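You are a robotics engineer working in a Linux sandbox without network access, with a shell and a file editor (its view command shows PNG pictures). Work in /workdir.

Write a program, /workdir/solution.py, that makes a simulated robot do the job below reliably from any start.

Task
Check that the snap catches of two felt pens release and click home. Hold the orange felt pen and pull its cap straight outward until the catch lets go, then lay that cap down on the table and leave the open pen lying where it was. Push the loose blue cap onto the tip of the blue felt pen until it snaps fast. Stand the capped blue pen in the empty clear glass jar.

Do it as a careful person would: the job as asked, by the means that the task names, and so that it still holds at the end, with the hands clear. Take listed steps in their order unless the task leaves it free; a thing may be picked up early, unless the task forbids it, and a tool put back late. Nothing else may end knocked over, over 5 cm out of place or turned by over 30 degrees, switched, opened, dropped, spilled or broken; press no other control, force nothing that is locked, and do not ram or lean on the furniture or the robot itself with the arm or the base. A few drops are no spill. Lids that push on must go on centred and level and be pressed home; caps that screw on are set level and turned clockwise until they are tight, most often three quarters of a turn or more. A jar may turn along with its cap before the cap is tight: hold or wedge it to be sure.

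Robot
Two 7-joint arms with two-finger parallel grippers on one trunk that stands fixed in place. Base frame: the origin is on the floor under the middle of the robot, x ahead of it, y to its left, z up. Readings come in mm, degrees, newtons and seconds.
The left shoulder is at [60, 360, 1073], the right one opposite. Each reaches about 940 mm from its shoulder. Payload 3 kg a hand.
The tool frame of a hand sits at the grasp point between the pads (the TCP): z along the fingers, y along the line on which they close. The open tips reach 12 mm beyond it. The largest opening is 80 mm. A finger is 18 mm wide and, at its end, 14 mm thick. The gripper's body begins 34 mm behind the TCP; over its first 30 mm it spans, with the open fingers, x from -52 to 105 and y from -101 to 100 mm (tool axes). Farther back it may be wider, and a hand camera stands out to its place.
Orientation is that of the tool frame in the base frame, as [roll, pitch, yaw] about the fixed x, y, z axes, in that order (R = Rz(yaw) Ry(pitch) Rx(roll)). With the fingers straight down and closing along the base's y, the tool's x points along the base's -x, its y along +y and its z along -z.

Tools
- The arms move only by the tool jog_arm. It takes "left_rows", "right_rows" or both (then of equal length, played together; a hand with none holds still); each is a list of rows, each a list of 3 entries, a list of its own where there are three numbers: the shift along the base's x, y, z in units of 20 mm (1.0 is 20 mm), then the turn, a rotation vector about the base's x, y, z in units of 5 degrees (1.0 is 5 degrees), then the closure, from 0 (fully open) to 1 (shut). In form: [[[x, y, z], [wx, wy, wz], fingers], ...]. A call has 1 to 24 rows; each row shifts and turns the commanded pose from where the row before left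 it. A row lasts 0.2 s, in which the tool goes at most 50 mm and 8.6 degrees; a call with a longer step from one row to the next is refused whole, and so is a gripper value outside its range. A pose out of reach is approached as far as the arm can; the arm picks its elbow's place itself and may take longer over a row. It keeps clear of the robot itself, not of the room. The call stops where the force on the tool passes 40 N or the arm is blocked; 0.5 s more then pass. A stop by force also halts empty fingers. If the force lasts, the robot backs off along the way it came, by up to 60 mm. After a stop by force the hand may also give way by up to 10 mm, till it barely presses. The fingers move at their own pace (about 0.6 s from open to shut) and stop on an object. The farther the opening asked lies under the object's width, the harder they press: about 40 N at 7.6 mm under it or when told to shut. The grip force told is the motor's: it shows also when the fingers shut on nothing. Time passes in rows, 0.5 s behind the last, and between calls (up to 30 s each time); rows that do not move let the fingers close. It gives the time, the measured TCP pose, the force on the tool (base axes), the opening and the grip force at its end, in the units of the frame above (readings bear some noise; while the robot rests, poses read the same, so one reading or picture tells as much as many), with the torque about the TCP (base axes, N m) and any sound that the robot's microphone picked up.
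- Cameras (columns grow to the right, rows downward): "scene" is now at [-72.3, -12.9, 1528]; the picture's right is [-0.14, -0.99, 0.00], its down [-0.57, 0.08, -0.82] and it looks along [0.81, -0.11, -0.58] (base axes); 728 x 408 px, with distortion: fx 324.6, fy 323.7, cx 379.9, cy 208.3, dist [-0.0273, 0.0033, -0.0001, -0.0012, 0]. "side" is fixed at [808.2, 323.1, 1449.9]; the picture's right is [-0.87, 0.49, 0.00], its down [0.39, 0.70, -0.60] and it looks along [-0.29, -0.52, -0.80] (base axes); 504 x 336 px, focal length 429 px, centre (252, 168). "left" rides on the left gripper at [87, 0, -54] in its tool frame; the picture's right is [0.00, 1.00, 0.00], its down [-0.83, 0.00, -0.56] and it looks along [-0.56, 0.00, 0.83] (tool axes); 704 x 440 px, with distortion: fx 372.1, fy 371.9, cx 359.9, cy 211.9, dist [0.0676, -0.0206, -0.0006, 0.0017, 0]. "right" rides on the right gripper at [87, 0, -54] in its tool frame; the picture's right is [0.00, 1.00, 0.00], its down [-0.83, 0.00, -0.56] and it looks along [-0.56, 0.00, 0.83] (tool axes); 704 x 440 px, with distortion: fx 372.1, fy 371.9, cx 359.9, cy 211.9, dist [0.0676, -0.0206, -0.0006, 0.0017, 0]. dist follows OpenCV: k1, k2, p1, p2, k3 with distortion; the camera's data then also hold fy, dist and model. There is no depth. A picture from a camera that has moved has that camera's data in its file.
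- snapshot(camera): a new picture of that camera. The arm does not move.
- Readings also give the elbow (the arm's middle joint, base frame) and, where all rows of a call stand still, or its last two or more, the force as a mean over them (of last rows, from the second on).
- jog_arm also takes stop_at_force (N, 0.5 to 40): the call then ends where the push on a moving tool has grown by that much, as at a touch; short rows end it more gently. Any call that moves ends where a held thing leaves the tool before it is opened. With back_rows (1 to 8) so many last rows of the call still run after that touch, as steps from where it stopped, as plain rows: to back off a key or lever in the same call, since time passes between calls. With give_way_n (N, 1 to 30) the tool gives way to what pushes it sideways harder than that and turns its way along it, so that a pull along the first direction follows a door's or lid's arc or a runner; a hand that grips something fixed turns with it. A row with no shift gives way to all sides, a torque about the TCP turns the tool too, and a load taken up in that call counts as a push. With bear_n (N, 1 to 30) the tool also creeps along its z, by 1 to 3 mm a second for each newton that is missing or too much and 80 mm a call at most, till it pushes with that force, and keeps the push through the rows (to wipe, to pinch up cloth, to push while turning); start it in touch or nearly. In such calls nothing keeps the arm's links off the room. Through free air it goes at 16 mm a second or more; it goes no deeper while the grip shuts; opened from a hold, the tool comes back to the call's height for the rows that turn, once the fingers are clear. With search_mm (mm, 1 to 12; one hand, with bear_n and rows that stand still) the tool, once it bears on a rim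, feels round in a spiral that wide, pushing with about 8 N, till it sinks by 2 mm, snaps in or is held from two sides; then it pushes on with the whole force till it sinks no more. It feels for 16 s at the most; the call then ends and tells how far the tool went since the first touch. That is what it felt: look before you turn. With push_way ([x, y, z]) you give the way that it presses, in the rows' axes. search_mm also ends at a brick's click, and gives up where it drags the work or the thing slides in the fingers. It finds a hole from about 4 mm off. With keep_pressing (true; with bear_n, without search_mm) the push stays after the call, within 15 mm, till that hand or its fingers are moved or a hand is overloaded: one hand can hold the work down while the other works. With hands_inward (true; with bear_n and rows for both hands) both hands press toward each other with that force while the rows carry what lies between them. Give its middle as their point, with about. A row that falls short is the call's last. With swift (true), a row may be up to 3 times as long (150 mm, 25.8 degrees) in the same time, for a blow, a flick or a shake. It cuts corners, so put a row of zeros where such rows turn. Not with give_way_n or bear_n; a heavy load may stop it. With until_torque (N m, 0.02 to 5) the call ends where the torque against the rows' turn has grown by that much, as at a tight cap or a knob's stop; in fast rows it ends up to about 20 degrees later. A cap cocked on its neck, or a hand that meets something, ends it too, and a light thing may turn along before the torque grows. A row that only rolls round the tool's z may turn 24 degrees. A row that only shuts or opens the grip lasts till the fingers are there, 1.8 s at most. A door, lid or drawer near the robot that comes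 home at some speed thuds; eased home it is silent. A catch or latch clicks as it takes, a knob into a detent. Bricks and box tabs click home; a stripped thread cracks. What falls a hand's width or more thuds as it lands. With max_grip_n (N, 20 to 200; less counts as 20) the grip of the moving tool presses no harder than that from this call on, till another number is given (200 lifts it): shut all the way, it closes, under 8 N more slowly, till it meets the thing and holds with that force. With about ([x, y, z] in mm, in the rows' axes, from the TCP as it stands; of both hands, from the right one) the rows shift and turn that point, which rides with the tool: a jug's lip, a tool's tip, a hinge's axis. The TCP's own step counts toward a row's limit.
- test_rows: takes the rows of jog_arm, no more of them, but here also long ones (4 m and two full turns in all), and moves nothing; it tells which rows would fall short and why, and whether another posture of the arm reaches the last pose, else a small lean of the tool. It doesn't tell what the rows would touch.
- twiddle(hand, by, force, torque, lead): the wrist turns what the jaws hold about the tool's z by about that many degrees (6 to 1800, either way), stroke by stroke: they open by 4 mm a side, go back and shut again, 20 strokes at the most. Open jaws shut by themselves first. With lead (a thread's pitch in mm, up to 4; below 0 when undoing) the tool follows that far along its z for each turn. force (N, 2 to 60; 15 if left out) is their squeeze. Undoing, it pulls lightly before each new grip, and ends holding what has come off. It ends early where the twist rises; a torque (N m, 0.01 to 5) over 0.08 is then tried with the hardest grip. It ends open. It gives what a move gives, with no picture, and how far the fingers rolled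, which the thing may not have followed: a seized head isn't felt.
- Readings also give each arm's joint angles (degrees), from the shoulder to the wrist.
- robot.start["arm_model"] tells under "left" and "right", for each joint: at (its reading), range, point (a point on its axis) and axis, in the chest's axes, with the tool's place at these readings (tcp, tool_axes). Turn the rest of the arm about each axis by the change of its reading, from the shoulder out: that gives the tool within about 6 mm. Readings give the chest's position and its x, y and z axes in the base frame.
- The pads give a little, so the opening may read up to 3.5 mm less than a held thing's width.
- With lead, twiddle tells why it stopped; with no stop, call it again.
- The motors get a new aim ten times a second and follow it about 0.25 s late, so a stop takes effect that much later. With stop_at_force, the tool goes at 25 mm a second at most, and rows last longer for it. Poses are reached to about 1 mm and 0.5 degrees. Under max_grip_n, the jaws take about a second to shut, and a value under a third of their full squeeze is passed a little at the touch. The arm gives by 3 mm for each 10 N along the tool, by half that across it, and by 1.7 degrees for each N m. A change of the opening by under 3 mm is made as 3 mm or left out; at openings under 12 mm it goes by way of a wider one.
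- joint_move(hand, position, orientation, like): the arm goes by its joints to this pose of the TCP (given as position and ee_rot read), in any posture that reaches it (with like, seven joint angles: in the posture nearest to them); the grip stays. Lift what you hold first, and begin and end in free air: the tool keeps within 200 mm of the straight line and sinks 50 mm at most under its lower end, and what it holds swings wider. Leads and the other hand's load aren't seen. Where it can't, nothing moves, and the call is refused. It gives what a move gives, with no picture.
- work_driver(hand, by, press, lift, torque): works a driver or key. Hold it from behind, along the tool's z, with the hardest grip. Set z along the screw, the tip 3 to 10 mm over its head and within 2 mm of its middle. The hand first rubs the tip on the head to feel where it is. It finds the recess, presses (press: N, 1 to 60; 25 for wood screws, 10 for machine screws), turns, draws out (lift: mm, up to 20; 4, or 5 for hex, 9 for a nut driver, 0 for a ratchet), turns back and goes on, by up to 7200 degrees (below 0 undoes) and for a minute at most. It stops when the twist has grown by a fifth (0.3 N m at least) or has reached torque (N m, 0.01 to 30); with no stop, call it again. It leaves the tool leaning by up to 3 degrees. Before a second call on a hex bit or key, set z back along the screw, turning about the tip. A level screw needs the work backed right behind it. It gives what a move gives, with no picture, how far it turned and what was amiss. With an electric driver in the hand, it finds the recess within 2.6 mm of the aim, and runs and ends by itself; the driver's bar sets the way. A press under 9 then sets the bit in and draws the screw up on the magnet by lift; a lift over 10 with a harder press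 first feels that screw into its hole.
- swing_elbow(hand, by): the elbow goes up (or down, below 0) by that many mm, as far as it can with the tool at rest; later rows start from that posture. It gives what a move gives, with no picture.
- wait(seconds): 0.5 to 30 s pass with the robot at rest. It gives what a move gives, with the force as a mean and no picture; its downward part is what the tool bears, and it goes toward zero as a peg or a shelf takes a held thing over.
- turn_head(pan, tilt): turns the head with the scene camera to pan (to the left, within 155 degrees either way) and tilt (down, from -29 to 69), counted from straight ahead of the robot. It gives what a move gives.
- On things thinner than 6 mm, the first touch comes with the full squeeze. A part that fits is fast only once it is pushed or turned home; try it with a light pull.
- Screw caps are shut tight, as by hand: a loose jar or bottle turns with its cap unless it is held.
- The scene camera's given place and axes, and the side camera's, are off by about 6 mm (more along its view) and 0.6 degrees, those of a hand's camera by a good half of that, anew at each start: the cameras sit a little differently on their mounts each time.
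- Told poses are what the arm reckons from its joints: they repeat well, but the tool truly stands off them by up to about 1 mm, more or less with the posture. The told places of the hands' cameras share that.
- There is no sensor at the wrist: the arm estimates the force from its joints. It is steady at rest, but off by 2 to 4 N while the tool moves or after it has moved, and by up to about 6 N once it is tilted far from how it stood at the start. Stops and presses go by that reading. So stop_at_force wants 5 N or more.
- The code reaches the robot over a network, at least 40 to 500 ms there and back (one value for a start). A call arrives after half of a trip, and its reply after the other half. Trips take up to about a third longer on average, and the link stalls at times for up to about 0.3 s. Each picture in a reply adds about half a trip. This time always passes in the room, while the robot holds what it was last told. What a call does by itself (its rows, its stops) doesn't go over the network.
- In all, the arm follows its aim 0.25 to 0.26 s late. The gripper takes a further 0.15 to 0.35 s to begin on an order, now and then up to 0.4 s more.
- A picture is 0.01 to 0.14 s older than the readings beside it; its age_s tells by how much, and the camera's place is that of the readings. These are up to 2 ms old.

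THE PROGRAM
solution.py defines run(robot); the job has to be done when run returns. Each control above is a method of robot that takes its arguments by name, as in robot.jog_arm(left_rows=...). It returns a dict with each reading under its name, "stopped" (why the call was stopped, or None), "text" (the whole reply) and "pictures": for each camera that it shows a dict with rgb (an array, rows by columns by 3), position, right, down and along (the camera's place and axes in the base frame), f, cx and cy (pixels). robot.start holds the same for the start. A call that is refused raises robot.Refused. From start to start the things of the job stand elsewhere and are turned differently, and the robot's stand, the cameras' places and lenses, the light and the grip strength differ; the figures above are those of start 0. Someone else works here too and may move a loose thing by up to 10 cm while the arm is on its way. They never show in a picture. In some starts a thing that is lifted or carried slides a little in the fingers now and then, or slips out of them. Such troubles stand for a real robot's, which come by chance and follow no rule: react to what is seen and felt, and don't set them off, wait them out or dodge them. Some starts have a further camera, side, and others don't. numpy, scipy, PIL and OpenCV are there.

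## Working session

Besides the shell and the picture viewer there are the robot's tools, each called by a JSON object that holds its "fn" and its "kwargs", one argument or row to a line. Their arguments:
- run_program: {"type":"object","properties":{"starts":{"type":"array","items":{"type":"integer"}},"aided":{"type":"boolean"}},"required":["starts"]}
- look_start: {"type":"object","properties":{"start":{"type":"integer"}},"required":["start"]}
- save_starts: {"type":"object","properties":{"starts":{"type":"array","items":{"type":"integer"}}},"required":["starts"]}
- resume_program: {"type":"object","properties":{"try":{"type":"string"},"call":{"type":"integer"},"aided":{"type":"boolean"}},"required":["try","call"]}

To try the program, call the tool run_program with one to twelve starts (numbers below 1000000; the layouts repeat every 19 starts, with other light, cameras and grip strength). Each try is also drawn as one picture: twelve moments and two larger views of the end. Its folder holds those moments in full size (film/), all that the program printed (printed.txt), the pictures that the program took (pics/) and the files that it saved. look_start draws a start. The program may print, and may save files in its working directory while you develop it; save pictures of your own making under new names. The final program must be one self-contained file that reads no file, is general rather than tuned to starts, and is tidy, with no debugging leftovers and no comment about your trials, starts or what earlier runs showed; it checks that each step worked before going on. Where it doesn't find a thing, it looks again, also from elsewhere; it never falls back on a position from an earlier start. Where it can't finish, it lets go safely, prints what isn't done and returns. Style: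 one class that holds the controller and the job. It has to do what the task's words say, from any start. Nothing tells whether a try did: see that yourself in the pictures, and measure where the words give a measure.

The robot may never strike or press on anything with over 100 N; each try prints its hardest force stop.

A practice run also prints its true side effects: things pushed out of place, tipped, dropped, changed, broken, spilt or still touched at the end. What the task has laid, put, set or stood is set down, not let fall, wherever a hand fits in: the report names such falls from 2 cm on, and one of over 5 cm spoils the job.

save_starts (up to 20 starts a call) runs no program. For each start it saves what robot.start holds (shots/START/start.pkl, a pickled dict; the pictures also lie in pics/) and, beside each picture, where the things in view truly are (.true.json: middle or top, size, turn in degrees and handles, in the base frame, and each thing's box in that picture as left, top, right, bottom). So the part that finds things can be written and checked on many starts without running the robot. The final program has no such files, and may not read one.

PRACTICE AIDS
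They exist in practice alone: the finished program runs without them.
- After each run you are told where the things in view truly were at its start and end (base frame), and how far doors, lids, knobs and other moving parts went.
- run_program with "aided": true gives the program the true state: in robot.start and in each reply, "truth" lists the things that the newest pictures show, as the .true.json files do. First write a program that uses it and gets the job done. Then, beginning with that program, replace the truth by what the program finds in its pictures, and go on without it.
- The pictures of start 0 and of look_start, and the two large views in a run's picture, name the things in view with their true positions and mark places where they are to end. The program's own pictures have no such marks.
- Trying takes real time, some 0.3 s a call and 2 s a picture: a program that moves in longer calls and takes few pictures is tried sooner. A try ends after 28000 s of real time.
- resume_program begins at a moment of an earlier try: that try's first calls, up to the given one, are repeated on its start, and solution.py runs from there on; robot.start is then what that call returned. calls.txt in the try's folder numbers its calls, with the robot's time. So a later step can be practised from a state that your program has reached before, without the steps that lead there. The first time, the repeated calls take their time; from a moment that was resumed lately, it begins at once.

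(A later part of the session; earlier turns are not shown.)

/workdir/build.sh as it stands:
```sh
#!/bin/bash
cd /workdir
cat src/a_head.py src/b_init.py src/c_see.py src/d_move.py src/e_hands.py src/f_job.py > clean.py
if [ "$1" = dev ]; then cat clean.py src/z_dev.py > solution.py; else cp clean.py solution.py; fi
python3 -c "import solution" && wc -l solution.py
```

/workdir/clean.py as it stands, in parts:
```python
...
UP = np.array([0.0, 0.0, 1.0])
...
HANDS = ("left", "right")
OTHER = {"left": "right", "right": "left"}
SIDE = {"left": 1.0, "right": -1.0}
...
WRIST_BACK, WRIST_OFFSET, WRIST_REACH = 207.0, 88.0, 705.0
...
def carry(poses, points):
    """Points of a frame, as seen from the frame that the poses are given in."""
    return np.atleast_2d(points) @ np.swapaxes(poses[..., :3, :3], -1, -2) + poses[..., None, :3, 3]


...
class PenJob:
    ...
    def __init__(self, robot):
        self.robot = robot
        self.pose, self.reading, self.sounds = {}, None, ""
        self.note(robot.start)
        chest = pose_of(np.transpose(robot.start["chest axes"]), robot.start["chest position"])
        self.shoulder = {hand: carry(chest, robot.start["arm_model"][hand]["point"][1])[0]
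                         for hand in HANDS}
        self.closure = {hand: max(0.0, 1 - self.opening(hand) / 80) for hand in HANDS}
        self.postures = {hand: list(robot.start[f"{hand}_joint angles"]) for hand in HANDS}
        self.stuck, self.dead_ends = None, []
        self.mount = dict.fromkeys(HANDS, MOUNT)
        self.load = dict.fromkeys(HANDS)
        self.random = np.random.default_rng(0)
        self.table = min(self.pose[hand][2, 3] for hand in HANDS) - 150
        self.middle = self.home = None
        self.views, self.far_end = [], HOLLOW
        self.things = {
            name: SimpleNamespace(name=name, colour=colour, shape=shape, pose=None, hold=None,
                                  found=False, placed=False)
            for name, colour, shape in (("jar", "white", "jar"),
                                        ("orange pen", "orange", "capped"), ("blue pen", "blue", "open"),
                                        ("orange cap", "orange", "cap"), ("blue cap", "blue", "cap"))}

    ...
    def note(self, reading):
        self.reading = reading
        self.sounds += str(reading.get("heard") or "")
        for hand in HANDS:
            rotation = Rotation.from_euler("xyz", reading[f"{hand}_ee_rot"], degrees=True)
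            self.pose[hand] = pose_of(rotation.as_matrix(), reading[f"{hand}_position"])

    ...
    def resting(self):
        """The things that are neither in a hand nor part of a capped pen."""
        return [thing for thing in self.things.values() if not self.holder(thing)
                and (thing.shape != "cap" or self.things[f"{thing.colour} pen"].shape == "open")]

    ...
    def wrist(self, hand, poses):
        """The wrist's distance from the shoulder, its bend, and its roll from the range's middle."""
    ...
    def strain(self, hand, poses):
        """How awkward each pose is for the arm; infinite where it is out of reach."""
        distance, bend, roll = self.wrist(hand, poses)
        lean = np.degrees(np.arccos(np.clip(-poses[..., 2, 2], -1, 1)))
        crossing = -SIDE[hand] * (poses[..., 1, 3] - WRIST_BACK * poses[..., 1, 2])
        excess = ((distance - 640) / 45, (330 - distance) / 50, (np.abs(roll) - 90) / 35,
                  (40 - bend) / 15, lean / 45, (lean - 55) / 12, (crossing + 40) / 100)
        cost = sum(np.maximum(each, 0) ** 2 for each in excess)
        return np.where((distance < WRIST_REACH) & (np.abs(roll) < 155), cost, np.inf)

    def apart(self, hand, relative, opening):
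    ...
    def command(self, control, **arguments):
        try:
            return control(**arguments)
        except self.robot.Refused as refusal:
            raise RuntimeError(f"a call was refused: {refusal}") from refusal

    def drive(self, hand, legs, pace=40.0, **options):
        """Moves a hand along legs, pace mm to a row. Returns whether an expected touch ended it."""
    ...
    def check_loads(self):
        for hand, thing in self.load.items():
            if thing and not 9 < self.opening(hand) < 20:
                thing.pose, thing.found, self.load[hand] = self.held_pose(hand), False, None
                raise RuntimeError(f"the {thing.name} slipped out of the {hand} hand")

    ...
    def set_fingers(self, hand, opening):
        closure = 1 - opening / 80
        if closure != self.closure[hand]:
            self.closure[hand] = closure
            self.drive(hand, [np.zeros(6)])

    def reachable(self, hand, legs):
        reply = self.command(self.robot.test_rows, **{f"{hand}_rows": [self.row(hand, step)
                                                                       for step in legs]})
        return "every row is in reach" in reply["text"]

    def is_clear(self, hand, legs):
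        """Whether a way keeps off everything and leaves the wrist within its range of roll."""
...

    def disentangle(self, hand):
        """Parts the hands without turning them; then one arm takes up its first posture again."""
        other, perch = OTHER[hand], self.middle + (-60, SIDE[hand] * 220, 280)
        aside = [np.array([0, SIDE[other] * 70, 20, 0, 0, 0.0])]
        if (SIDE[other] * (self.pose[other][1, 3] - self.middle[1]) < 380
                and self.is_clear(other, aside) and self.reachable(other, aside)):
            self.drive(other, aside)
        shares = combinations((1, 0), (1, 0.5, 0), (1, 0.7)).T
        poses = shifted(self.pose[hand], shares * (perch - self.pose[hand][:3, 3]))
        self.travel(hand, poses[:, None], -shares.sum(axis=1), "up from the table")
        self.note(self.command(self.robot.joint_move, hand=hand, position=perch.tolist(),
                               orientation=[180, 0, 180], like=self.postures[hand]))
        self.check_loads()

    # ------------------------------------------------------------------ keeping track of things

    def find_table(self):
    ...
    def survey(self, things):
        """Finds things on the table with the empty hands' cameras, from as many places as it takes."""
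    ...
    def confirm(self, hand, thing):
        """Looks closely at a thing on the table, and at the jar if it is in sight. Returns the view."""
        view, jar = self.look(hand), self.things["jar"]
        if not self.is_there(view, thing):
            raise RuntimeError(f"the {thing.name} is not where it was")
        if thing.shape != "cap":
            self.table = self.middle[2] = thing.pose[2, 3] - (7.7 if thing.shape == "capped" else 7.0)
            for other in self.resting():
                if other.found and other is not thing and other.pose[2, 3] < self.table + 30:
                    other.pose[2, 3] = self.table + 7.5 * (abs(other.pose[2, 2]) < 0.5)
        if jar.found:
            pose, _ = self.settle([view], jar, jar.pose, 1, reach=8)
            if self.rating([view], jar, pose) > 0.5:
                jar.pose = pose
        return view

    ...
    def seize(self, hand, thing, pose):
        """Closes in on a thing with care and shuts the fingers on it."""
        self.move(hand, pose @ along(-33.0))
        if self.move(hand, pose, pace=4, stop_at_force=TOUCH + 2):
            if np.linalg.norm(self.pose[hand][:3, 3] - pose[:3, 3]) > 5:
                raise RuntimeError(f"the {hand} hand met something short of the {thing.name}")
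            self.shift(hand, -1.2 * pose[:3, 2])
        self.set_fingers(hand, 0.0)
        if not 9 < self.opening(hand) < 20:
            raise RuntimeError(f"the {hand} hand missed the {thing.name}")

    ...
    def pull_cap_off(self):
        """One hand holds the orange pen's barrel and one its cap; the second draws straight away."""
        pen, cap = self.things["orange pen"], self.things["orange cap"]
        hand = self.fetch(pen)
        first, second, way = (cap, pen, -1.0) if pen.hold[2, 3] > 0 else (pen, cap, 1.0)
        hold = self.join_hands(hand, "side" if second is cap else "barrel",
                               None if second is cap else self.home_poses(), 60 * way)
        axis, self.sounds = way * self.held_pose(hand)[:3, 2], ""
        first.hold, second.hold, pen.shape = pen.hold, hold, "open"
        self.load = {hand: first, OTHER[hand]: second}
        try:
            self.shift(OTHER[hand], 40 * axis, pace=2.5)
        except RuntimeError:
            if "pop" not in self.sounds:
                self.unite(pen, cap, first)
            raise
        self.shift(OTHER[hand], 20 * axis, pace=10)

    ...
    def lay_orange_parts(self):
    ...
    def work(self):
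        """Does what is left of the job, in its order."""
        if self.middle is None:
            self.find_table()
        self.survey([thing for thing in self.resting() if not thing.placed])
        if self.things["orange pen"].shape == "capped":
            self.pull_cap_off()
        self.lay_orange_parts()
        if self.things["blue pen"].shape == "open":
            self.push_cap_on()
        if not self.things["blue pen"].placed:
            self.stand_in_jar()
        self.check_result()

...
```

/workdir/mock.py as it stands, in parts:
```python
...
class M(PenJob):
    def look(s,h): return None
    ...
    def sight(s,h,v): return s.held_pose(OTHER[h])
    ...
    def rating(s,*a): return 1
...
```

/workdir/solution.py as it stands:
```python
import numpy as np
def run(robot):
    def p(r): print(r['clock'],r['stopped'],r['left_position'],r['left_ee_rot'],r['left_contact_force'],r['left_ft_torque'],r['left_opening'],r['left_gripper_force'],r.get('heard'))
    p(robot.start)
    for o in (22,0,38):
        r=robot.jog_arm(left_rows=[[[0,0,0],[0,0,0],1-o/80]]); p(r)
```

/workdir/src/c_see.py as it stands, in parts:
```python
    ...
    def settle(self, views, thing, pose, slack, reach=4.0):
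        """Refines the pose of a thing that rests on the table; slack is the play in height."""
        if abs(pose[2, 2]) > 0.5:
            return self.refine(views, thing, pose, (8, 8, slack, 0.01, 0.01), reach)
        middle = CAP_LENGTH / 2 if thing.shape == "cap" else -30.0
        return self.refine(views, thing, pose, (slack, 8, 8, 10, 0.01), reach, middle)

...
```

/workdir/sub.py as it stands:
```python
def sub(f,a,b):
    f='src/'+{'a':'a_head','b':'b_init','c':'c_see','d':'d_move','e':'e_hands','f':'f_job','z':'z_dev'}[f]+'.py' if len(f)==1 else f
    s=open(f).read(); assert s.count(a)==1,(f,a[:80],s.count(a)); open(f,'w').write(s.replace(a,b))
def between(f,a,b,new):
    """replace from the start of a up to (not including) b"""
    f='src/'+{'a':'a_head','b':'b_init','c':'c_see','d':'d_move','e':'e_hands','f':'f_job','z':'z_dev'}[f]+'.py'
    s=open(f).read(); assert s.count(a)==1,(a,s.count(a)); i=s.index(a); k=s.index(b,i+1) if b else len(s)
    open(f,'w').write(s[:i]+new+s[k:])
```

```bash
cd /workdir; cp -r src src_v3; python3 - <<'E'
from sub import *
sub('d','''        crossing = -SIDE[hand] * (poses[..., 1, 3] - WRIST_BACK * poses[..., 1, 2])
        excess = ((distance - 640) / 45, (330 - distance) / 50, (np.abs(roll) - 90) / 35,
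                  (40 - bend) / 15, lean / 45, (lean - 55) / 12, (crossing + 40) / 100)
        cost = sum(np.maximum(each, 0) ** 2 for each in excess)
        return np.where((distance < WRIST_REACH) & (np.abs(roll) < 155), cost, np.inf)
''','''        wrist = carry(poses, -WRIST_BACK * UP)[..., 0, :]
        ahead, crossing = wrist[..., 0] - self.shoulder[hand][0], -SIDE[hand] * wrist[..., 1]
        excess = ((distance - 640) / 45, (330 - distance) / 50, (np.abs(roll) - 90) / 35,
                  (40 - bend) / 15, lean / 45, (lean - 55) / 12, (crossing + 40) / 100,
                  (220 - ahead) / 45)
        cost = sum(np.maximum(each, 0) ** 2 for each in excess)
        return np.where((distance < WRIST_REACH) & (np.abs(roll) < 155) & (ahead > 120), cost, np.inf)
''')
between('d','    def disentangle','', '''    def disentangle(self, hand):
        """Takes the hands toward where they began, unturned; then one arm takes up its first posture."""
        start = self.robot.start
        perches = {each: np.maximum(start[f"{each}_position"], (0, -np.inf, self.table + 280))
                   for each in HANDS}
        for axis, each in itertools.product((2, 1, 2, 0, 1), (OTHER[hand], hand)):
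            step = np.eye(6)[axis] * (perches[each] - self.pose[each][:3, 3])[axis]
            for legs in ([step], [step / 2], [step / 4]):
                if abs(legs[0][axis]) > 10 and self.is_clear(each, legs) and self.reachable(each, legs):
                    self.drive(each, legs)
                    break
        if self.pose[hand][2, 3] > self.table + 200:
            self.note(self.command(self.robot.joint_move, hand=hand, position=perches[hand].tolist(),
                                   orientation=start[f"{hand}_ee_rot"], like=start[f"{hand}_joint angles"]))
            self.check_loads()
''')
sub('b','''        self.postures = {hand: list(robot.start[f"{hand}_joint angles"]) for hand in HANDS}
''','')
sub('e','''        self.set_fingers(hand, 0.0)
        if not 9''','''        for opening in (22.0, 0.0):  # in two stages, so that the pads meet the thing softly
            self.set_fingers(hand, opening)
        if not 9''')
sub('e','''        """Looks closely at a thing on the table, and at the jar if it is in sight. Returns the view."""
        view, jar = self.look(hand), self.things["jar"]
''','''        """Looks closely at a thing on the table; returns the view."""
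        view = self.look(hand)
''')
sub('e','''        if jar.found:
            pose, _ = self.settle([view], jar, jar.pose, 1, reach=8)
            if self.rating([view], jar, pose) > 0.5:
                jar.pose = pose
''','')
sub('f','''        self.survey([thing for thing in self.resting() if not thing.placed])
        if self.things["orange pen"].shape == "capped":
            self.pull_cap_off()
        self.lay_orange_parts()
        if self.things["blue pen"].shape == "open":
''','''        pen, cap = self.things["orange pen"], self.things["orange cap"]
        if not (pen.placed and cap.placed):
            self.survey([thing for thing in self.resting() if not thing.placed])
            if pen.shape == "capped":
                self.pull_cap_off()
            self.lay_orange_parts()
        self.survey([thing for thing in self.resting() if not thing.placed])
        if self.things["blue pen"].shape == "open":
''')
E
./build.sh dev; python3 mock.py 2 21 40 59 v | cut -c1-170
```

```text
1483 solution.py
   left to the orange pen cost 2.5 (min 2.5) [350. 146. 834.] z [-0.17  0.   -0.98] x [-0.98  0.    0.17] d 304 bend 80 q7 32
   left to the orange pen cost 2.4 (min 2.4) [341. 146. 779.] z [-0.17  0.   -0.98] x [-0.98  0.    0.17] d 305 bend 71 q7 32
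   left to meet the other cost 4.8 (min 4.8) [359.   1. 826.] z [ 0.02 -0.75 -0.67] x [-0.64 -0.52  0.57] d 311 bend 36 q7 45
   right to the orange pen cost 3.1 (min 3.1) [359. -80. 885.] z [-0.65  0.52 -0.56] x [-0.75 -0.56  0.35] d 391 bend 104 q7 -11
   right to set the orange cap down cost 2.5 (min 2.5) [316.  45. 781.] z [ 0.09  0.15 -0.98] x [-0.49 -0.85 -0.17] d 372 bend 51 q7 -3
   left to set the orange pen down cost 1.5 (min 1.5) [333. 146. 780.] z [-0.17  0.   -0.98] x [-0.98  0.    0.17] d 298 bend 71 q7 32
   right to the blue pen cost 2.6 (min 2.6) [ 350. -150.  834.] z [-0.17 -0.   -0.98] x [-0.98 -0.    0.17] d 302 bend 80 q7 31
   right to the blue pen cost 2.5 (min 2.5) [ 341. -150.  779.] z [-0.17 -0.   -0.98] x [-0.98 -0.    0.17] d 303 bend 71 q7 31
   left to the blue cap cost 3.2 (min 3.2) [300. -45. 844.] z [-0.   -0.34 -0.94] x [ 0.    0.94 -0.34] d 332 bend 51 q7 -42
   left to the blue cap cost 2.7 (min 2.7) [300. -64. 792.] z [-0.   -0.34 -0.94] x [-0.    0.94 -0.34] d 360 bend 44 q7 -42
   right to meet the other cost 4.2 (min 4.2) [289.  57. 860.] z [ 0.2   0.36 -0.91] x [0.84 0.41 0.35] d 317 bend 41 q7 -147
   left to the blue pen cost 2.3 (min 2.3) [411. 125. 879.] z [-0.69 -0.55 -0.47] x [-0.63  0.14  0.76] d 440 bend 112 q7 18
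   left to set the blue pen down cost 0.2 (min 0.2) [469.  64. 959.] z [-0.32 -0.12 -0.94] x [ 0.88  0.32 -0.34] d 472 bend 101 q7 -130
The job is done.
2 l:3 l:2 l:5 r:3 r:3 l:2 r:3 r:2 l:3 l:3 r:4 l:2 l:0 sim 136s calls 73 cpu 4s
   left to the orange pen cost 2.5 (min 2.5) [350. 146. 834.] z [-0.17 -0.   -0.98] x [-0.98 -0.    0.17] d 304 bend 80 q7 32
   left to the orange pen cost 2.4 (min 2.4) [341. 146. 779.] z [-0.17  0.   -0.98] x [-0.98  0.    0.17] d 305 bend 71 q7 32
   left to meet the other cost 4.8 (min 4.8) [359.   1. 826.] z [ 0.02 -0.75 -0.67] x [-0.64 -0.52  0.57] d 310 bend 36 q7 45
   right to the orange pen cost 3.1 (min 3.1) [359. -80. 885.] z [-0.65  0.52 -0.56] x [-0.75 -0.56  0.35] d 391 bend 104 q7 -11
   right to set the orange cap down cost 2.5 (min 2.5) [316.  45. 781.] z [ 0.09  0.15 -0.98] x [-0.49 -0.85 -0.17] d 372 bend 51 q7 -3
   left to set the orange pen down cost 1.5 (min 1.5) [333. 146. 780.] z [-0.17 -0.   -0.98] x [-0.98 -0.    0.17] d 298 bend 71 q7 32
   right to the blue pen cost 2.6 (min 2.6) [ 350. -150.  834.] z [-0.17  0.   -0.98] x [-0.98 -0.    0.17] d 302 bend 80 q7 31
   right to the blue pen cost 2.5 (min 2.5) [ 341. -150.  779.] z [-0.17  0.   -0.98] x [-0.98  0.    0.17] d 303 bend 71 q7 31
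   left to the blue cap cost 3.2 (min 3.2) [300. -45. 844.] z [-0.   -0.34 -0.94] x [ 0.    0.94 -0.34] d 332 bend 51 q7 -42
   left to the blue cap cost 2.7 (min 2.7) [300. -64. 792.] z [-0.   -0.34 -0.94] x [-0.    0.94 -0.34] d 360 bend 44 q7 -42
   right to meet the other cost 4.2 (min 4.2) [289.  57. 860.] z [ 0.2   0.36 -0.91] x [0.84 0.41 0.35] d 317 bend 41 q7 -147
   left to the blue pen cost 2.3 (min 2.3) [411. 125. 879.] z [-0.69 -0.55 -0.47] x [-0.63  0.14  0.76] d 440 bend 112 q7 18
   left to set the blue pen down cost 0.2 (min 0.2) [469.  64. 959.] z [-0.32 -0.12 -0.94] x [ 0.88  0.32 -0.34] d 472 bend 101 q7 -130
The job is done.
21 l:3 l:2 l:5 r:3 r:3 l:2 r:3 r:2 l:3 l:3 r:4 l:2 l:0 sim 137s calls 73 cpu 4s
   left to the orange pen cost 2.5 (min 2.5) [350. 146. 834.] z [-0.17 -0.   -0.98] x [-0.98 -0.    0.17] d 304 bend 80 q7 32
   left to the orange pen cost 2.4 (min 2.4) [341. 146. 779.] z [-0.17  0.   -0.98] x [-0.98  0.    0.17] d 305 bend 71 q7 32
   left to meet the other cost 4.8 (min 4.8) [359.   1. 826.] z [ 0.02 -0.75 -0.67] x [-0.64 -0.52  0.57] d 311 bend 36 q7 45
   right to the orange pen cost 3.1 (min 3.1) [359. -80. 885.] z [-0.65  0.52 -0.56] x [-0.75 -0.56  0.35] d 391 bend 104 q7 -11
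   right to set the orange cap down cost 2.5 (min 2.5) [316.  45. 781.] z [ 0.09  0.15 -0.98] x [-0.49 -0.85 -0.17] d 371 bend 51 q7 -3
   left to set the orange pen down cost 1.5 (min 1.5) [333. 146. 780.] z [-0.17 -0.   -0.98] x [-0.98 -0.    0.17] d 298 bend 71 q7 32
   right to the blue pen cost 2.6 (min 2.6) [ 350. -150.  834.] z [-0.17  0.   -0.98] x [-0.98  0.    0.17] d 302 bend 80 q7 31
   right to the blue pen cost 2.5 (min 2.5) [ 341. -150.  779.] z [-0.17 -0.   -0.98] x [-0.98 -0.    0.17] d 303 bend 71 q7 31
   left to the blue cap cost 3.2 (min 3.2) [300. -45. 844.] z [ 0.   -0.34 -0.94] x [ 0.    0.94 -0.34] d 332 bend 51 q7 -42
   left to the blue cap cost 2.7 (min 2.7) [300. -64. 792.] z [-0.   -0.34 -0.94] x [-0.    0.94 -0.34] d 360 bend 44 q7 -42
   right to meet the other cost 4.1 (min 4.1) [ 383. -106.  835.] z [-0.42  0.72 -0.56] x [-0.43  0.38  0.82] d 351 bend 87 q7 47
   left to the blue pen cost 1.4 (min 1.4) [311. -30. 929.] z [ 0.2  -0.43 -0.88] x [ 0.89 -0.28  0.35] d 288 bend 47 q7 -148
   left to set the blue pen down cost 0.2 (min 0.2) [469.  64. 959.] z [-0.32 -0.12 -0.94] x [ 0.88  0.32 -0.34] d 472 bend 101 q7 -130
The job is done.
40 l:3 l:2 l:5 r:3 r:3 l:1 r:3 r:2 l:3 l:3 r:4 l:1 l:0 sim 128s calls 71 cpu 3s
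   left to the orange pen cost 2.5 (min 2.5) [350. 146. 834.] z [-0.17  0.   -0.98] x [-0.98  0.    0.17] d 304 bend 80 q7 32
   left to the orange pen cost 2.4 (min 2.4) [341. 146. 779.] z [-0.17  0.   -0.98] x [-0.98  0.    0.17] d 305 bend 71 q7 32
   left to meet the other cost 4.8 (min 4.8) [359.   1. 826.] z [ 0.02 -0.75 -0.67] x [-0.64 -0.52  0.57] d 311 bend 36 q7 45
   right to the orange pen cost 3.1 (min 3.1) [359. -80. 885.] z [-0.65  0.52 -0.56] x [-0.75 -0.56  0.35] d 391 bend 104 q7 -11
   right to set the orange cap down cost 2.5 (min 2.5) [316.  45. 781.] z [ 0.09  0.15 -0.98] x [-0.49 -0.85 -0.17] d 372 bend 51 q7 -3
   left to set the orange pen down cost 1.5 (min 1.5) [333. 146. 780.] z [-0.17  0.   -0.98] x [-0.98  0.    0.17] d 298 bend 71 q7 32
   right to the blue pen cost 2.6 (min 2.6) [ 350. -150.  834.] z [-0.17  0.   -0.98] x [-0.98  0.    0.17] d 302 bend 80 q7 31
   right to the blue pen cost 2.5 (min 2.5) [ 341. -150.  779.] z [-0.17 -0.   -0.98] x [-0.98 -0.    0.17] d 303 bend 71 q7 31
   left to the blue cap cost 3.2 (min 3.2) [300. -45. 844.] z [ 0.   -0.34 -0.94] x [ 0.    0.94 -0.34] d 332 bend 51 q7 -42
   left to the blue cap cost 2.7 (min 2.7) [300. -64. 792.] z [-0.   -0.34 -0.94] x [-0.    0.94 -0.34] d 360 bend 44 q7 -42
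   right to meet the other cost 4.1 (min 4.1) [319.  25. 860.] z [ 0.33  0.31 -0.89] x [0.76 0.47 0.45] d 302 bend 39 q7 -148
   left to the blue pen cost 1.8 (min 1.8) [434. 100. 893.] z [-0.58 -0.61 -0.54] x [-0.75  0.16  0.64] d 435 bend 104 q7 15
   left to set the blue pen down cost 0.2 (min 0.2) [469.  64. 959.] z [-0.32 -0.12 -0.94] x [ 0.88  0.32 -0.34] d 472 bend 101 q7 -130
The job is done.
59 l:3 l:2 l:5 r:3 r:3 l:1 r:3 r:2 l:3 l:3 r:4 l:2 l:0 sim 137s calls 73 cpu 4s
```

{"fn": "run_program", "kwargs": {
  "starts": [40,59,27,28,29,30,31,33,34,36,37,54]
}}

```text
start 40: the program ran to its end; ended at 218 s after 152 calls; force stops 1, the hardest at 40 N; side effects: none; picture: runs/018_start40/film.png
truly, at the start (base frame, mm): felt pen middle [316.0, 146.0, 727.0], turned -90.0 degrees; felt pen middle [316.0, -150.0, 727.0], turned -90.0 degrees; water jar top [468.0, 64.0, 724.0], turned -171.0 degrees; rechargeable cell middle [635.0, -239.0, 768.0], turned -90.0 degrees; spin art machine on-off key middle [513.0, -371.0, 755.0], slid to -0.0 (shut 0.0, open 4.0); blank plywood gift tag middle [530.0, 168.0, 721.0], turned -90.0 degrees; spin art machine turntable middle [635.0, -365.0, 758.0], turned to 0.0 degrees (shut 0.0, open 360.0); water jar middle [468.0, 64.0, 762.0], turned -171.0 degrees; scratch art board middle [542.0, 340.0, 721.0], turned -90.0 degrees; spin art machine middle [617.0, -356.0, 769.0], turned -90.0 degrees; wooden disc middle [546.0, -152.0, 722.0], turned -90.0 degrees; ink pad middle [622.0, 168.0, 726.0], turned -90.0 degrees; wooden stylus middle [602.0, 340.0, 724.0], turned -90.0 degrees; clay slug middle [670.0, 248.0, 735.0], turned -90.0 degrees; wooden disc middle [646.0, -152.0, 722.0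], turned -90.0 degrees; clay slug middle [670.0, 300.0, 735.0], turned -90.0 degrees
truly, at the end (base frame, mm): felt pen middle [314.0, 148.0, 727.0], turned -87.0 degrees; felt pen middle [471.0, 66.0, 788.0], turned -100.0 degrees; water jar top [468.0, 64.0, 724.0], turned -171.0 degrees; felt pen lid middle [472.0, 66.0, 840.0], turned -150.0 degrees; felt pen lid middle [319.0, 45.0, 728.0], turned 120.0 degrees; water jar middle [468.0, 64.0, 762.0], turned -171.0 degrees; wooden disc middle [546.0, -152.0, 722.0], turned -90.0 degrees; spin art machine on-off key middle [513.0, -371.0, 755.0], slid to -0.0 (shut 0.0, open 4.0); blank plywood gift tag middle [530.0, 168.0, 721.0], turned -90.0 degrees; craft stick frame middle [570.0, 0.0, 722.0], turned -90.0 degrees; rechargeable cell middle [635.0, -239.0, 768.0], turned -90.0 degrees; glue gun trigger middle [675.0, -26.0, 812.0], slid to -0.0 (shut 0.0, open 8.0); wooden disc middle [646.0, -152.0, 722.0], turned -90.0 degrees; glue gun middle [675.0, -7.0, 796.0], turned -90.0 degrees; scratch art board middle [542.0, 340.0, 721.0], turned -90.0 degrees; ink pad middle [622.0, 168.0, 726.0], turned -90.0 degrees
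truly, parts that move: spin art machine on-off key slides from 0 (shut) to 4 (open) mm: -0 at the start, -0 to -0 on the way, -0 at the end; spin art machine turntable turns from 0 (shut) to 360 (open) degrees: 0 at the start, 0 to 0 on the way, 0 at the end; glue gun trigger slides from 0 (shut) to 8 (open) mm: -0 at the start, -0 to -0 on the way, -0 at the end; spin art machine red paint pump slides from 0 (shut) to 4 (open) mm: -0 at the start, -0 to -0 on the way, -0 at the end; spin art machine paint arm turns from 0 (shut) to 90 (open) degrees: 0 at the start, 0 to 0 on the way, 0 at the end; spin art machine blue paint pump slides from 0 (shut) to 4 (open) mm: -0 at the start, -0 to -0 on the way, -0 at the end; glue gun on-off key slides from 0 (shut) to 4 (open) mm: -0 at the start, -0 to -0 on the way, -0 at the end
The job is done.

start 59: the program ran to its end; ended at 266 s after 151 calls; force stops 0; side effects: none; picture: runs/018_start59/film.png
truly, at the start (base frame, mm): felt pen middle [316.0, 146.0, 727.0], turned -90.0 degrees; felt pen middle [316.0, -150.0, 727.0], turned -90.0 degrees; water jar top [468.0, 64.0, 724.0], turned -171.0 degrees; rechargeable cell middle [635.0, -239.0, 768.0], turned -90.0 degrees; wooden disc middle [646.0, -152.0, 722.0], turned -90.0 degrees; spin art machine turntable middle [635.0, -365.0, 758.0], turned to 0.0 degrees (shut 0.0, open 360.0); glue gun trigger middle [675.0, -26.0, 812.0], slid to -0.0 (shut 0.0, open 8.0); spin art machine middle [617.0, -356.0, 769.0], turned -90.0 degrees; wooden disc middle [546.0, -152.0, 722.0], turned -90.0 degrees; glue gun middle [675.0, -7.0, 796.0], turned -90.0 degrees; spin art machine on-off key middle [513.0, -371.0, 755.0], slid to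 -0.0 (shut 0.0, open 4.0); scratch art board middle [542.0, 340.0, 721.0], turned -90.0 degrees; glue gun on-off key middle [675.0, -29.0, 753.0], slid to -0.0 (shut 0.0, open 4.0); tape roll middle [782.0, -124.0, 727.0], turned 142.0 degrees; star resin mould middle [790.0, -312.0, 725.0], turned -90.0 degrees; wooden stylus middle [602.0, 340.0, 724.0], turned -90.0 degrees
truly, at the end (base frame, mm): felt pen middle [315.0, 149.0, 727.0], turned -87.0 degrees; felt pen middle [471.0, 66.0, 788.0], turned -90.0 degrees; water jar top [468.0, 64.0, 724.0], turned -171.0 degrees; felt pen lid middle [471.0, 66.0, 840.0], turned -140.0 degrees; felt pen lid middle [319.0, 45.0, 728.0], turned 120.0 degrees; water jar middle [468.0, 64.0, 762.0], turned -171.0 degrees; wooden disc middle [546.0, -152.0, 722.0], turned -90.0 degrees; spin art machine on-off key middle [513.0, -371.0, 755.0], slid to -0.0 (shut 0.0, open 4.0); blank plywood gift tag middle [530.0, 168.0, 721.0], turned -90.0 degrees; craft stick frame middle [570.0, 0.0, 722.0], turned -90.0 degrees; rechargeable cell middle [635.0, -239.0, 768.0], turned -90.0 degrees; glue gun trigger middle [675.0, -26.0, 812.0], slid to -0.0 (shut 0.0, open 8.0); wooden disc middle [646.0, -152.0, 722.0], turned -90.0 degrees; glue gun middle [675.0, -7.0, 796.0], turned -90.0 degrees; scratch art board middle [542.0, 340.0, 721.0], turned -90.0 degrees; ink pad middle [622.0, 168.0, 726.0], turned -90.0 degrees
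truly, parts that move: spin art machine turntable turns from 0 (shut) to 360 (open) degrees: 0 at the start, 0 to 0 on the way, 0 at the end; glue gun trigger slides from 0 (shut) to 8 (open) mm: -0 at the start, -0 to -0 on the way, -0 at the end; spin art machine on-off key slides from 0 (shut) to 4 (open) mm: -0 at the start, -0 to -0 on the way, -0 at the end; glue gun on-off key slides from 0 (shut) to 4 (open) mm: -0 at the start, -0 to -0 on the way, -0 at the end; spin art machine paint arm turns from 0 (shut) to 90 (open) degrees: 0 at the start, 0 to 0 on the way, 0 at the end
The job is done.

start 27: the program ran to its end; ended at 220 s after 175 calls; force stops 0; side effects: none; picture: runs/018_start27/film.png
truly, at the start (base frame, mm): felt pen middle [666.0, 146.0, 727.0], turned -90.0 degrees; felt pen middle [666.0, -150.0, 727.0], turned -90.0 degrees; water jar top [698.0, 12.0, 724.0], turned -19.0 degrees; felt pen lid middle [615.0, 144.0, 728.0], turned -90.0 degrees; felt pen lid middle [650.0, -80.0, 739.0], turned -90.0 degrees; water jar middle [698.0, 12.0, 762.0], turned -19.0 degrees; spin art machine on-off key middle [863.0, -371.0, 755.0], slid to -0.0 (shut 0.0, open 4.0); blank plywood gift tag middle [880.0, 168.0, 721.0], turned -90.0 degrees; scratch art board middle [892.0, 340.0, 721.0], turned -90.0 degrees; wooden disc middle [896.0, -152.0, 722.0], turned -90.0 degrees; wooden stylus middle [952.0, 340.0, 724.0], turned -90.0 degrees; rechargeable cell middle [985.0, -239.0, 768.0], turned -90.0 degrees; ink pad middle [972.0, 168.0, 726.0], turned -90.0 degrees; fish picture disc middle [940.0, 440.0, 721.0], turned -90.0 degrees; spin art machine turntable middle [985.0, -365.0, 758.0], turned to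 0.0 degrees (shut 0.0, open 360.0); spin art machine middle [967.0, -356.0, 769.0], turned -90.0 degrees
truly, at the end (base frame, mm): felt pen middle [666.0, 146.0, 727.0], turned -88.0 degrees; felt pen middle [697.0, 14.0, 788.0], turned 43.0 degrees; water jar top [698.0, 12.0, 724.0], turned -19.0 degrees; felt pen lid middle [697.0, 14.0, 840.0], turned 177.0 degrees; felt pen lid middle [627.0, 74.0, 728.0], turned -90.0 degrees; water jar middle [698.0, 12.0, 762.0], turned -19.0 degrees; wooden disc middle [896.0, -152.0, 722.0], turned -90.0 degrees; blank plywood gift tag middle [880.0, 168.0, 721.0], turned -90.0 degrees; spin art machine on-off key middle [863.0, -371.0, 755.0], slid to -0.0 (shut 0.0, open 4.0)
truly, parts that move: spin art machine on-off key slides from 0 (shut) to 4 (open) mm: -0 at the start, -0 to -0 on the way, -0 at the end; spin art machine turntable turns from 0 (shut) to 360 (open) degrees: 0 at the start, 0 to 0 on the way, 0 at the end; glue gun on-off key slides from 0 (shut) to 4 (open) mm: -0 at the start, -0 to -0 on the way, -0 at the end
Setback: the blue pen slipped out of the right hand.
Setback: the blue cap did not snap on.
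The job is done.

start 28: the program ran to its end; ended at 267 s after 188 calls; force stops 0; side effects: none; picture: runs/018_start28/film.png
truly, at the start (base frame, mm): felt pen middle [666.0, 146.0, 727.0], turned -90.0 degrees; felt pen middle [666.0, -150.0, 727.0], turned -90.0 degrees; water jar top [788.0, 45.0, 724.0], turned 91.0 degrees; felt pen lid middle [615.0, 144.0, 728.0], turned -90.0 degrees; felt pen lid middle [650.0, -80.0, 739.0], turned -90.0 degrees; spin art machine on-off key middle [863.0, -371.0, 755.0], slid to -0.0 (shut 0.0, open 4.0); water jar middle [788.0, 45.0, 762.0], turned 91.0 degrees; blank plywood gift tag middle [880.0, 168.0, 721.0], turned -90.0 degrees; scratch art board middle [892.0, 340.0, 721.0], turned -90.0 degrees; wooden disc middle [896.0, -152.0, 722.0], turned -90.0 degrees
truly, at the end (base frame, mm): felt pen middle [665.0, 148.0, 727.0], turned -87.0 degrees; felt pen middle [784.0, 45.0, 788.0], turned -70.0 degrees; water jar top [788.0, 45.0, 724.0], turned 91.0 degrees; felt pen lid middle [784.0, 45.0, 840.0], turned -20.0 degrees; felt pen lid middle [667.0, 23.0, 728.0], turned 60.0 degrees; water jar middle [788.0, 45.0, 762.0], turned 91.0 degrees; blank plywood gift tag middle [880.0, 168.0, 721.0], turned -90.0 degrees; wooden disc middle [896.0, -152.0, 722.0], turned -90.0 degrees; spin art machine on-off key middle [863.0, -371.0, 755.0], slid to -0.0 (shut 0.0, open 4.0); scratch art board middle [892.0, 340.0, 721.0], turned -90.0 degrees; craft stick frame middle [920.0, 0.0, 722.0], turned -90.0 degrees
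truly, parts that move: spin art machine on-off key slides from 0 (shut) to 4 (open) mm: -0 at the start, -0 to -0 on the way, -0 at the end; glue gun on-off key slides from 0 (shut) to 4 (open) mm: -0 at the start, -0 to -0 on the way, -0 at the end; spin art machine turntable turns from 0 (shut) to 360 (open) degrees: 0 at the start, 0 to 0 on the way, 0 at the end; spin art machine paint arm turns from 0 (shut) to 90 (open) degrees: 0 at the start, 0 to 0 on the way, 0 at the end; glue gun trigger slides from 0 (shut) to 8 (open) mm: -0 at the start, -0 to -0 on the way, -0 at the end
Setback: the blue cap slipped out of the left hand.
Setback: the blue cap slid in the left hand.
The job is done.

start 29: the program ran to its end; ended at 248 s after 171 calls; force stops 0; side effects: none; picture: runs/018_start29/film.png
truly, at the start (base frame, mm): felt pen middle [666.0, 196.0, 727.0], turned -90.0 degrees; felt pen middle [666.0, -100.0, 727.0], turned -90.0 degrees; water jar top [681.0, 110.0, 724.0], turned -145.0 degrees; felt pen lid middle [615.0, 194.0, 728.0], turned -90.0 degrees; felt pen lid middle [650.0, -30.0, 739.0], turned -90.0 degrees; water jar middle [681.0, 110.0, 762.0], turned -145.0 degrees; spin art machine on-off key middle [863.0, -321.0, 755.0], slid to -0.0 (shut 0.0, open 4.0); wooden disc middle [896.0, -102.0, 722.0], turned -90.0 degrees; rechargeable cell middle [985.0, -189.0, 768.0], turned -90.0 degrees
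truly, at the end (base frame, mm): felt pen middle [676.0, 197.0, 727.0], turned -87.0 degrees; felt pen middle [685.0, 112.0, 788.0], turned -21.0 degrees; water jar top [681.0, 110.0, 724.0], turned -145.0 degrees; felt pen lid middle [685.0, 112.0, 840.0], turned 107.0 degrees; felt pen lid middle [672.0, 258.0, 728.0], turned 120.0 degrees; water jar middle [681.0, 110.0, 762.0], turned -145.0 degrees; blank plywood gift tag middle [880.0, 218.0, 721.0], turned -90.0 degrees; spin art machine on-off key middle [863.0, -321.0, 755.0], slid to -0.0 (shut 0.0, open 4.0); wooden disc middle [896.0, -102.0, 722.0], turned -90.0 degrees; rechargeable cell middle [985.0, -189.0, 768.0], turned -90.0 degrees; scratch art board middle [892.0, 390.0, 721.0], turned -90.0 degrees; ink pad middle [972.0, 218.0, 726.0], turned -90.0 degrees; craft stick frame middle [920.0, 50.0, 722.0], turned -90.0 degrees; spin art machine turntable middle [985.0, -315.0, 758.0], turned to 0.0 degrees (shut 0.0, open 360.0); wooden stylus middle [952.0, 390.0, 724.0], turned -90.0 degrees; spin art machine middle [967.0, -306.0, 769.0], turned -90.0 degrees
truly, parts that move: spin art machine on-off key slides from 0 (shut) to 4 (open) mm: -0 at the start, -0 to -0 on the way, -0 at the end; spin art machine turntable turns from 0 (shut) to 360 (open) degrees: 0 at the start, 0 to 0 on the way, 0 at the end; glue gun trigger slides from 0 (shut) to 8 (open) mm: -0 at the start, -0 to -0 on the way, -0 at the end; glue gun on-off key slides from 0 (shut) to 4 (open) mm: -0 at the start, -0 to -0 on the way, -0 at the end; spin art machine paint arm turns from 0 (shut) to 90 (open) degrees: 0 at the start, 0 to 0 on the way, 0 at the end
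The job is done.

start 30: the program ran to its end; ended at 176 s after 145 calls; force stops 0; side effects: none; picture: runs/018_start30/film.png
truly, at the start (base frame, mm): felt pen middle [666.0, 146.0, 727.0], turned -90.0 degrees; felt pen middle [666.0, -150.0, 727.0], turned -90.0 degrees; water jar top [638.0, 12.0, 724.0], turned 167.0 degrees; felt pen lid middle [650.0, -80.0, 739.0], turned -90.0 degrees; felt pen lid middle [615.0, 144.0, 728.0], turned -90.0 degrees; water jar middle [638.0, 12.0, 762.0], turned 167.0 degrees; spin art machine on-off key middle [863.0, -371.0, 755.0], slid to -0.0 (shut 0.0, open 4.0); wooden disc middle [896.0, -152.0, 722.0], turned -90.0 degrees; scratch art board middle [892.0, 340.0, 721.0], turned -90.0 degrees; blank plywood gift tag middle [880.0, 168.0, 721.0], turned -90.0 degrees; rechargeable cell middle [985.0, -239.0, 768.0], turned -90.0 degrees; wooden stylus middle [952.0, 340.0, 724.0], turned -90.0 degrees; fish picture disc middle [940.0, 440.0, 721.0], turned -90.0 degrees; craft stick frame middle [920.0, 0.0, 722.0], turned -90.0 degrees; spin art machine turntable middle [985.0, -365.0, 758.0], turned to 0.0 degrees (shut 0.0, open 360.0); spin art machine middle [967.0, -356.0, 769.0], turned -90.0 degrees
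truly, at the end (base frame, mm): felt pen middle [665.0, 146.0, 727.0], turned -87.0 degrees; felt pen middle [637.0, 11.0, 788.0], turned 151.0 degrees; water jar top [638.0, 12.0, 724.0], turned 167.0 degrees; felt pen lid middle [636.0, 11.0, 840.0], turned 69.0 degrees; felt pen lid middle [726.0, 85.0, 728.0], turned -90.0 degrees; water jar middle [638.0, 12.0, 762.0], turned 167.0 degrees; blank plywood gift tag middle [880.0, 168.0, 721.0], turned -90.0 degrees; spin art machine on-off key middle [863.0, -371.0, 755.0], slid to -0.0 (shut 0.0, open 4.0); wooden disc middle [896.0, -152.0, 722.0], turned -90.0 degrees; scratch art board middle [892.0, 340.0, 721.0], turned -90.0 degrees; rechargeable cell middle [985.0, -239.0, 768.0], turned -90.0 degrees; ink pad middle [972.0, 168.0, 726.0], turned -90.0 degrees; wooden stylus middle [952.0, 340.0, 724.0], turned -90.0 degrees; craft stick frame middle [920.0, 0.0, 722.0], turned -90.0 degrees
truly, parts that move: spin art machine on-off key slides from 0 (shut) to 4 (open) mm: -0 at the start, -0 to -0 on the way, -0 at the end; spin art machine turntable turns from 0 (shut) to 360 (open) degrees: 0 at the start, 0 to 0 on the way, 0 at the end; glue gun on-off key slides from 0 (shut) to 4 (open) mm: -0 at the start, -0 to -0 on the way, -0 at the end; spin art machine paint arm turns from 0 (shut) to 90 (open) degrees: 0 at the start, 0 to 0 on the way, 0 at the end; glue gun trigger slides from 0 (shut) to 8 (open) mm: -0 at the start, -0 to -0 on the way, -0 at the end
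The job is done.

start 31: the program ran to its end; ended at 179 s after 139 calls; force stops 0; side effects: none; picture: runs/018_start31/film.png
truly, at the start (base frame, mm): felt pen middle [666.0, 97.0, 727.0], turned -90.0 degrees; felt pen middle [666.0, -200.0, 727.0], turned -90.0 degrees; water jar top [762.0, -84.0, 724.0], turned 102.0 degrees; felt pen lid middle [650.0, -130.0, 739.0], turned -90.0 degrees; felt pen lid middle [615.0, 94.0, 728.0], turned -90.0 degrees; water jar middle [762.0, -84.0, 762.0], turned 102.0 degrees; spin art machine on-off key middle [863.0, -421.0, 755.0], slid to -0.0 (shut 0.0, open 4.0)
truly, at the end (base frame, mm): felt pen middle [664.0, 99.0, 727.0], turned -87.0 degrees; felt pen middle [760.0, -83.0, 788.0], turned -80.0 degrees; water jar top [762.0, -84.0, 724.0], turned 102.0 degrees; felt pen lid middle [760.0, -83.0, 840.0], turned -96.0 degrees; felt pen lid middle [663.0, 15.0, 728.0], turned 0.0 degrees; water jar middle [762.0, -84.0, 762.0], turned 102.0 degrees; blank plywood gift tag middle [880.0, 118.0, 721.0], turned -90.0 degrees; wooden disc middle [896.0, -202.0, 722.0], turned -90.0 degrees
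truly, parts that move: spin art machine on-off key slides from 0 (shut) to 4 (open) mm: -0 at the start, -0 to -0 on the way, -0 at the end; glue gun on-off key slides from 0 (shut) to 4 (open) mm: -0 at the start, -0 to -0 on the way, -0 at the end; spin art machine turntable turns from 0 (shut) to 360 (open) degrees: 0 at the start, 0 to 0 on the way, 0 at the end; glue gun trigger slides from 0 (shut) to 8 (open) mm: -0 at the start, -0 to -0 on the way, -0 at the end; spin art machine paint arm turns from 0 (shut) to 90 (open) degrees: 0 at the start, 0 to 0 on the way, 0 at the end
The job is done.

start 33: the program ran to its end; ended at 165 s after 142 calls; force stops 0; side effects: none; picture: runs/018_start33/film.png
truly, at the start (base frame, mm): felt pen middle [716.0, 146.0, 727.0], turned -90.0 degrees; felt pen middle [716.0, -150.0, 727.0], turned -90.0 degrees; water jar top [853.0, -26.0, 724.0], turned 14.0 degrees; felt pen lid middle [665.0, 144.0, 728.0], turned -90.0 degrees; felt pen lid middle [700.0, -80.0, 739.0], turned -90.0 degrees
truly, at the end (base frame, mm): felt pen middle [715.0, 148.0, 727.0], turned -87.0 degrees; felt pen middle [846.0, -24.0, 780.0], turned -75.0 degrees; water jar top [853.0, -26.0, 724.0], turned 14.0 degrees; felt pen lid middle [700.0, -16.0, 728.0], turned 30.0 degrees; felt pen lid middle [820.0, -13.0, 823.0], turned -70.0 degrees; water jar middle [853.0, -26.0, 762.0], turned 14.0 degrees; blank plywood gift tag middle [930.0, 168.0, 721.0], turned -90.0 degrees; wooden disc middle [946.0, -152.0, 722.0], turned -90.0 degrees
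truly, parts that move: spin art machine on-off key slides from 0 (shut) to 4 (open) mm: -0 at the start, -0 to -0 on the way, -0 at the end; glue gun on-off key slides from 0 (shut) to 4 (open) mm: -0 at the start, -0 to -0 on the way, -0 at the end; glue gun trigger slides from 0 (shut) to 8 (open) mm: -0 at the start, -0 to -0 on the way, -0 at the end; spin art machine turntable turns from 0 (shut) to 360 (open) degrees: 0 at the start, 0 to 0 on the way, 0 at the end
The job is done.

start 34: the program ran to its end; ended at 226 s after 179 calls; force stops 0; side effects: none; picture: runs/018_start34/film.png
truly, at the start (base frame, mm): felt pen middle [716.0, 97.0, 727.0], turned -90.0 degrees; felt pen middle [716.0, -200.0, 727.0], turned -90.0 degrees; water jar top [674.0, -60.0, 724.0], turned 163.0 degrees; felt pen lid middle [665.0, 94.0, 728.0], turned -90.0 degrees; water jar middle [674.0, -60.0, 762.0], turned 163.0 degrees; felt pen lid middle [700.0, -130.0, 739.0], turned -90.0 degrees; spin art machine on-off key middle [913.0, -421.0, 755.0], slid to -0.0 (shut 0.0, open 4.0)
truly, at the end (base frame, mm): felt pen middle [723.0, 99.0, 727.0], turned -87.0 degrees; felt pen middle [675.0, -62.0, 788.0], turned 161.0 degrees; water jar top [674.0, -60.0, 724.0], turned 163.0 degrees; felt pen lid middle [675.0, -62.0, 840.0], turned -34.0 degrees; water jar middle [674.0, -60.0, 762.0], turned 163.0 degrees; felt pen lid middle [698.0, 36.0, 728.0], turned 120.0 degrees; wooden disc middle [946.0, -202.0, 722.0], turned -90.0 degrees; blank plywood gift tag middle [930.0, 118.0, 721.0], turned -90.0 degrees; craft stick frame middle [970.0, -50.0, 722.0], turned -90.0 degrees
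truly, parts that move: spin art machine on-off key slides from 0 (shut) to 4 (open) mm: -0 at the start, -0 to -0 on the way, -0 at the end; glue gun trigger slides from 0 (shut) to 8 (open) mm: -0 at the start, -0 to -0 on the way, -0 at the end; glue gun on-off key slides from 0 (shut) to 4 (open) mm: -0 at the start, -0 to -0 on the way, -0 at the end; spin art machine turntable turns from 0 (shut) to 360 (open) degrees: 0 at the start, 0 to 0 on the way, 0 at the end
The job is done.

start 36: the program ran to its end; ended at 163 s after 138 calls; force stops 0; side effects: none; picture: runs/018_start36/film.png
truly, at the start (base frame, mm): felt pen middle [666.0, 146.0, 727.0], turned -90.0 degrees; felt pen middle [666.0, -150.0, 727.0], turned -90.0 degrees; water jar top [792.0, -121.0, 724.0], turned 177.0 degrees; felt pen lid middle [615.0, 144.0, 728.0], turned -90.0 degrees; felt pen lid middle [650.0, -80.0, 739.0], turned -90.0 degrees; blank plywood gift tag middle [880.0, 168.0, 721.0], turned -90.0 degrees; scratch art board middle [892.0, 340.0, 721.0], turned -90.0 degrees; wooden stylus middle [952.0, 340.0, 724.0], turned -90.0 degrees
truly, at the end (base frame, mm): felt pen middle [664.0, 149.0, 727.0], turned -87.0 degrees; felt pen middle [790.0, -119.0, 788.0], turned -80.0 degrees; water jar top [792.0, -121.0, 724.0], turned 177.0 degrees; felt pen lid middle [790.0, -119.0, 840.0], turned -65.0 degrees; felt pen lid middle [665.0, 5.0, 728.0], turned -60.0 degrees; water jar middle [792.0, -121.0, 762.0], turned 177.0 degrees; blank plywood gift tag middle [880.0, 168.0, 721.0], turned -90.0 degrees; wooden disc middle [896.0, -152.0, 722.0], turned -90.0 degrees
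truly, parts that move: glue gun on-off key slides from 0 (shut) to 4 (open) mm: -0 at the start, -0 to -0 on the way, -0 at the end; spin art machine on-off key slides from 0 (shut) to 4 (open) mm: -0 at the start, -0 to -0 on the way, -0 at the end; spin art machine turntable turns from 0 (shut) to 360 (open) degrees: 0 at the start, 0 to 0 on the way, 0 at the end; spin art machine paint arm turns from 0 (shut) to 90 (open) degrees: 0 at the start, 0 to 0 on the way, 0 at the end
The job is done.

start 37: the program ran to its end; ended at 203 s after 139 calls; force stops 0; side effects: none; picture: runs/018_start37/film.png
truly, at the start (base frame, mm): felt pen middle [666.0, 197.0, 727.0], turned -90.0 degrees; felt pen middle [666.0, -100.0, 727.0], turned -90.0 degrees; water jar top [743.0, 112.0, 724.0], turned -105.0 degrees; felt pen lid middle [615.0, 194.0, 728.0], turned -90.0 degrees; felt pen lid middle [650.0, -30.0, 739.0], turned -90.0 degrees; spin art machine on-off key middle [863.0, -321.0, 755.0], slid to -0.0 (shut 0.0, open 4.0); wooden disc middle [896.0, -102.0, 722.0], turned -90.0 degrees; water jar middle [743.0, 112.0, 762.0], turned -105.0 degrees; rechargeable cell middle [985.0, -189.0, 768.0], turned -90.0 degrees; spin art machine turntable middle [985.0, -315.0, 758.0], turned to 0.0 degrees (shut 0.0, open 360.0); spin art machine middle [967.0, -305.0, 769.0], turned -90.0 degrees; wooden disc middle [996.0, -102.0, 722.0], turned -90.0 degrees; craft stick frame middle [920.0, 50.0, 722.0], turned -90.0 degrees; blank plywood gift tag middle [880.0, 218.0, 721.0], turned -90.0 degrees; scratch art board middle [892.0, 390.0, 721.0], turned -90.0 degrees
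truly, at the end (base frame, mm): felt pen middle [665.0, 197.0, 727.0], turned -87.0 degrees; felt pen middle [743.0, 115.0, 788.0], turned 40.0 degrees; water jar top [743.0, 112.0, 724.0], turned -105.0 degrees; felt pen lid middle [743.0, 115.0, 840.0], turned -170.0 degrees; water jar middle [743.0, 112.0, 762.0], turned -105.0 degrees; felt pen lid middle [678.0, 35.0, 728.0], turned 0.0 degrees; blank plywood gift tag middle [880.0, 218.0, 721.0], turned -90.0 degrees; wooden disc middle [896.0, -102.0, 722.0], turned -90.0 degrees; spin art machine on-off key middle [863.0, -321.0, 755.0], slid to -0.0 (shut 0.0, open 4.0)
truly, parts that move: spin art machine on-off key slides from 0 (shut) to 4 (open) mm: -0 at the start, -0 to -0 on the way, -0 at the end; spin art machine turntable turns from 0 (shut) to 360 (open) degrees: 0 at the start, 0 to 0 on the way, 0 at the end; glue gun trigger slides from 0 (shut) to 8 (open) mm: -0 at the start, -0 to -0 on the way, -0 at the end; glue gun on-off key slides from 0 (shut) to 4 (open) mm: -0 at the start, -0 to -0 on the way, -0 at the end
The job is done.

start 54: the program ran to its end; ended at 157 s after 137 calls; force stops 0; side effects: none; picture: runs/018_start54/film.png
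truly, at the start (base frame, mm): felt pen middle [716.0, 146.0, 727.0], turned -90.0 degrees; felt pen middle [716.0, -150.0, 727.0], turned -90.0 degrees; water jar top [689.0, -5.0, 724.0], turned 16.0 degrees; felt pen lid middle [665.0, 144.0, 728.0], turned -90.0 degrees; felt pen lid middle [700.0, -80.0, 739.0], turned -90.0 degrees; water jar middle [689.0, -5.0, 762.0], turned 16.0 degrees; blank plywood gift tag middle [930.0, 168.0, 721.0], turned -90.0 degrees; scratch art board middle [942.0, 340.0, 721.0], turned -90.0 degrees; spin art machine on-off key middle [913.0, -371.0, 755.0], slid to -0.0 (shut 0.0, open 4.0)
truly, at the end (base frame, mm): felt pen middle [715.0, 147.0, 727.0], turned -87.0 degrees; felt pen middle [689.0, -4.0, 788.0], turned -140.0 degrees; water jar top [689.0, -5.0, 724.0], turned 16.0 degrees; felt pen lid middle [689.0, -3.0, 840.0], turned 117.0 degrees; felt pen lid middle [663.0, 93.0, 728.0], turned 60.0 degrees; water jar middle [689.0, -5.0, 762.0], turned 16.0 degrees; blank plywood gift tag middle [930.0, 168.0, 721.0], turned -90.0 degrees; wooden disc middle [946.0, -152.0, 722.0], turned -90.0 degrees
truly, parts that move: spin art machine on-off key slides from 0 (shut) to 4 (open) mm: -0 at the start, -0 to -0 on the way, -0 at the end; glue gun trigger slides from 0 (shut) to 8 (open) mm: -0 at the start, -0 to -0 on the way, -0 at the end; glue gun on-off key slides from 0 (shut) to 4 (open) mm: -0 at the start, -0 to -0 on the way, -0 at the end; spin art machine turntable turns from 0 (shut) to 360 (open) degrees: 0 at the start, 0 to 0 on the way, 0 at the end
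The job is done.
```

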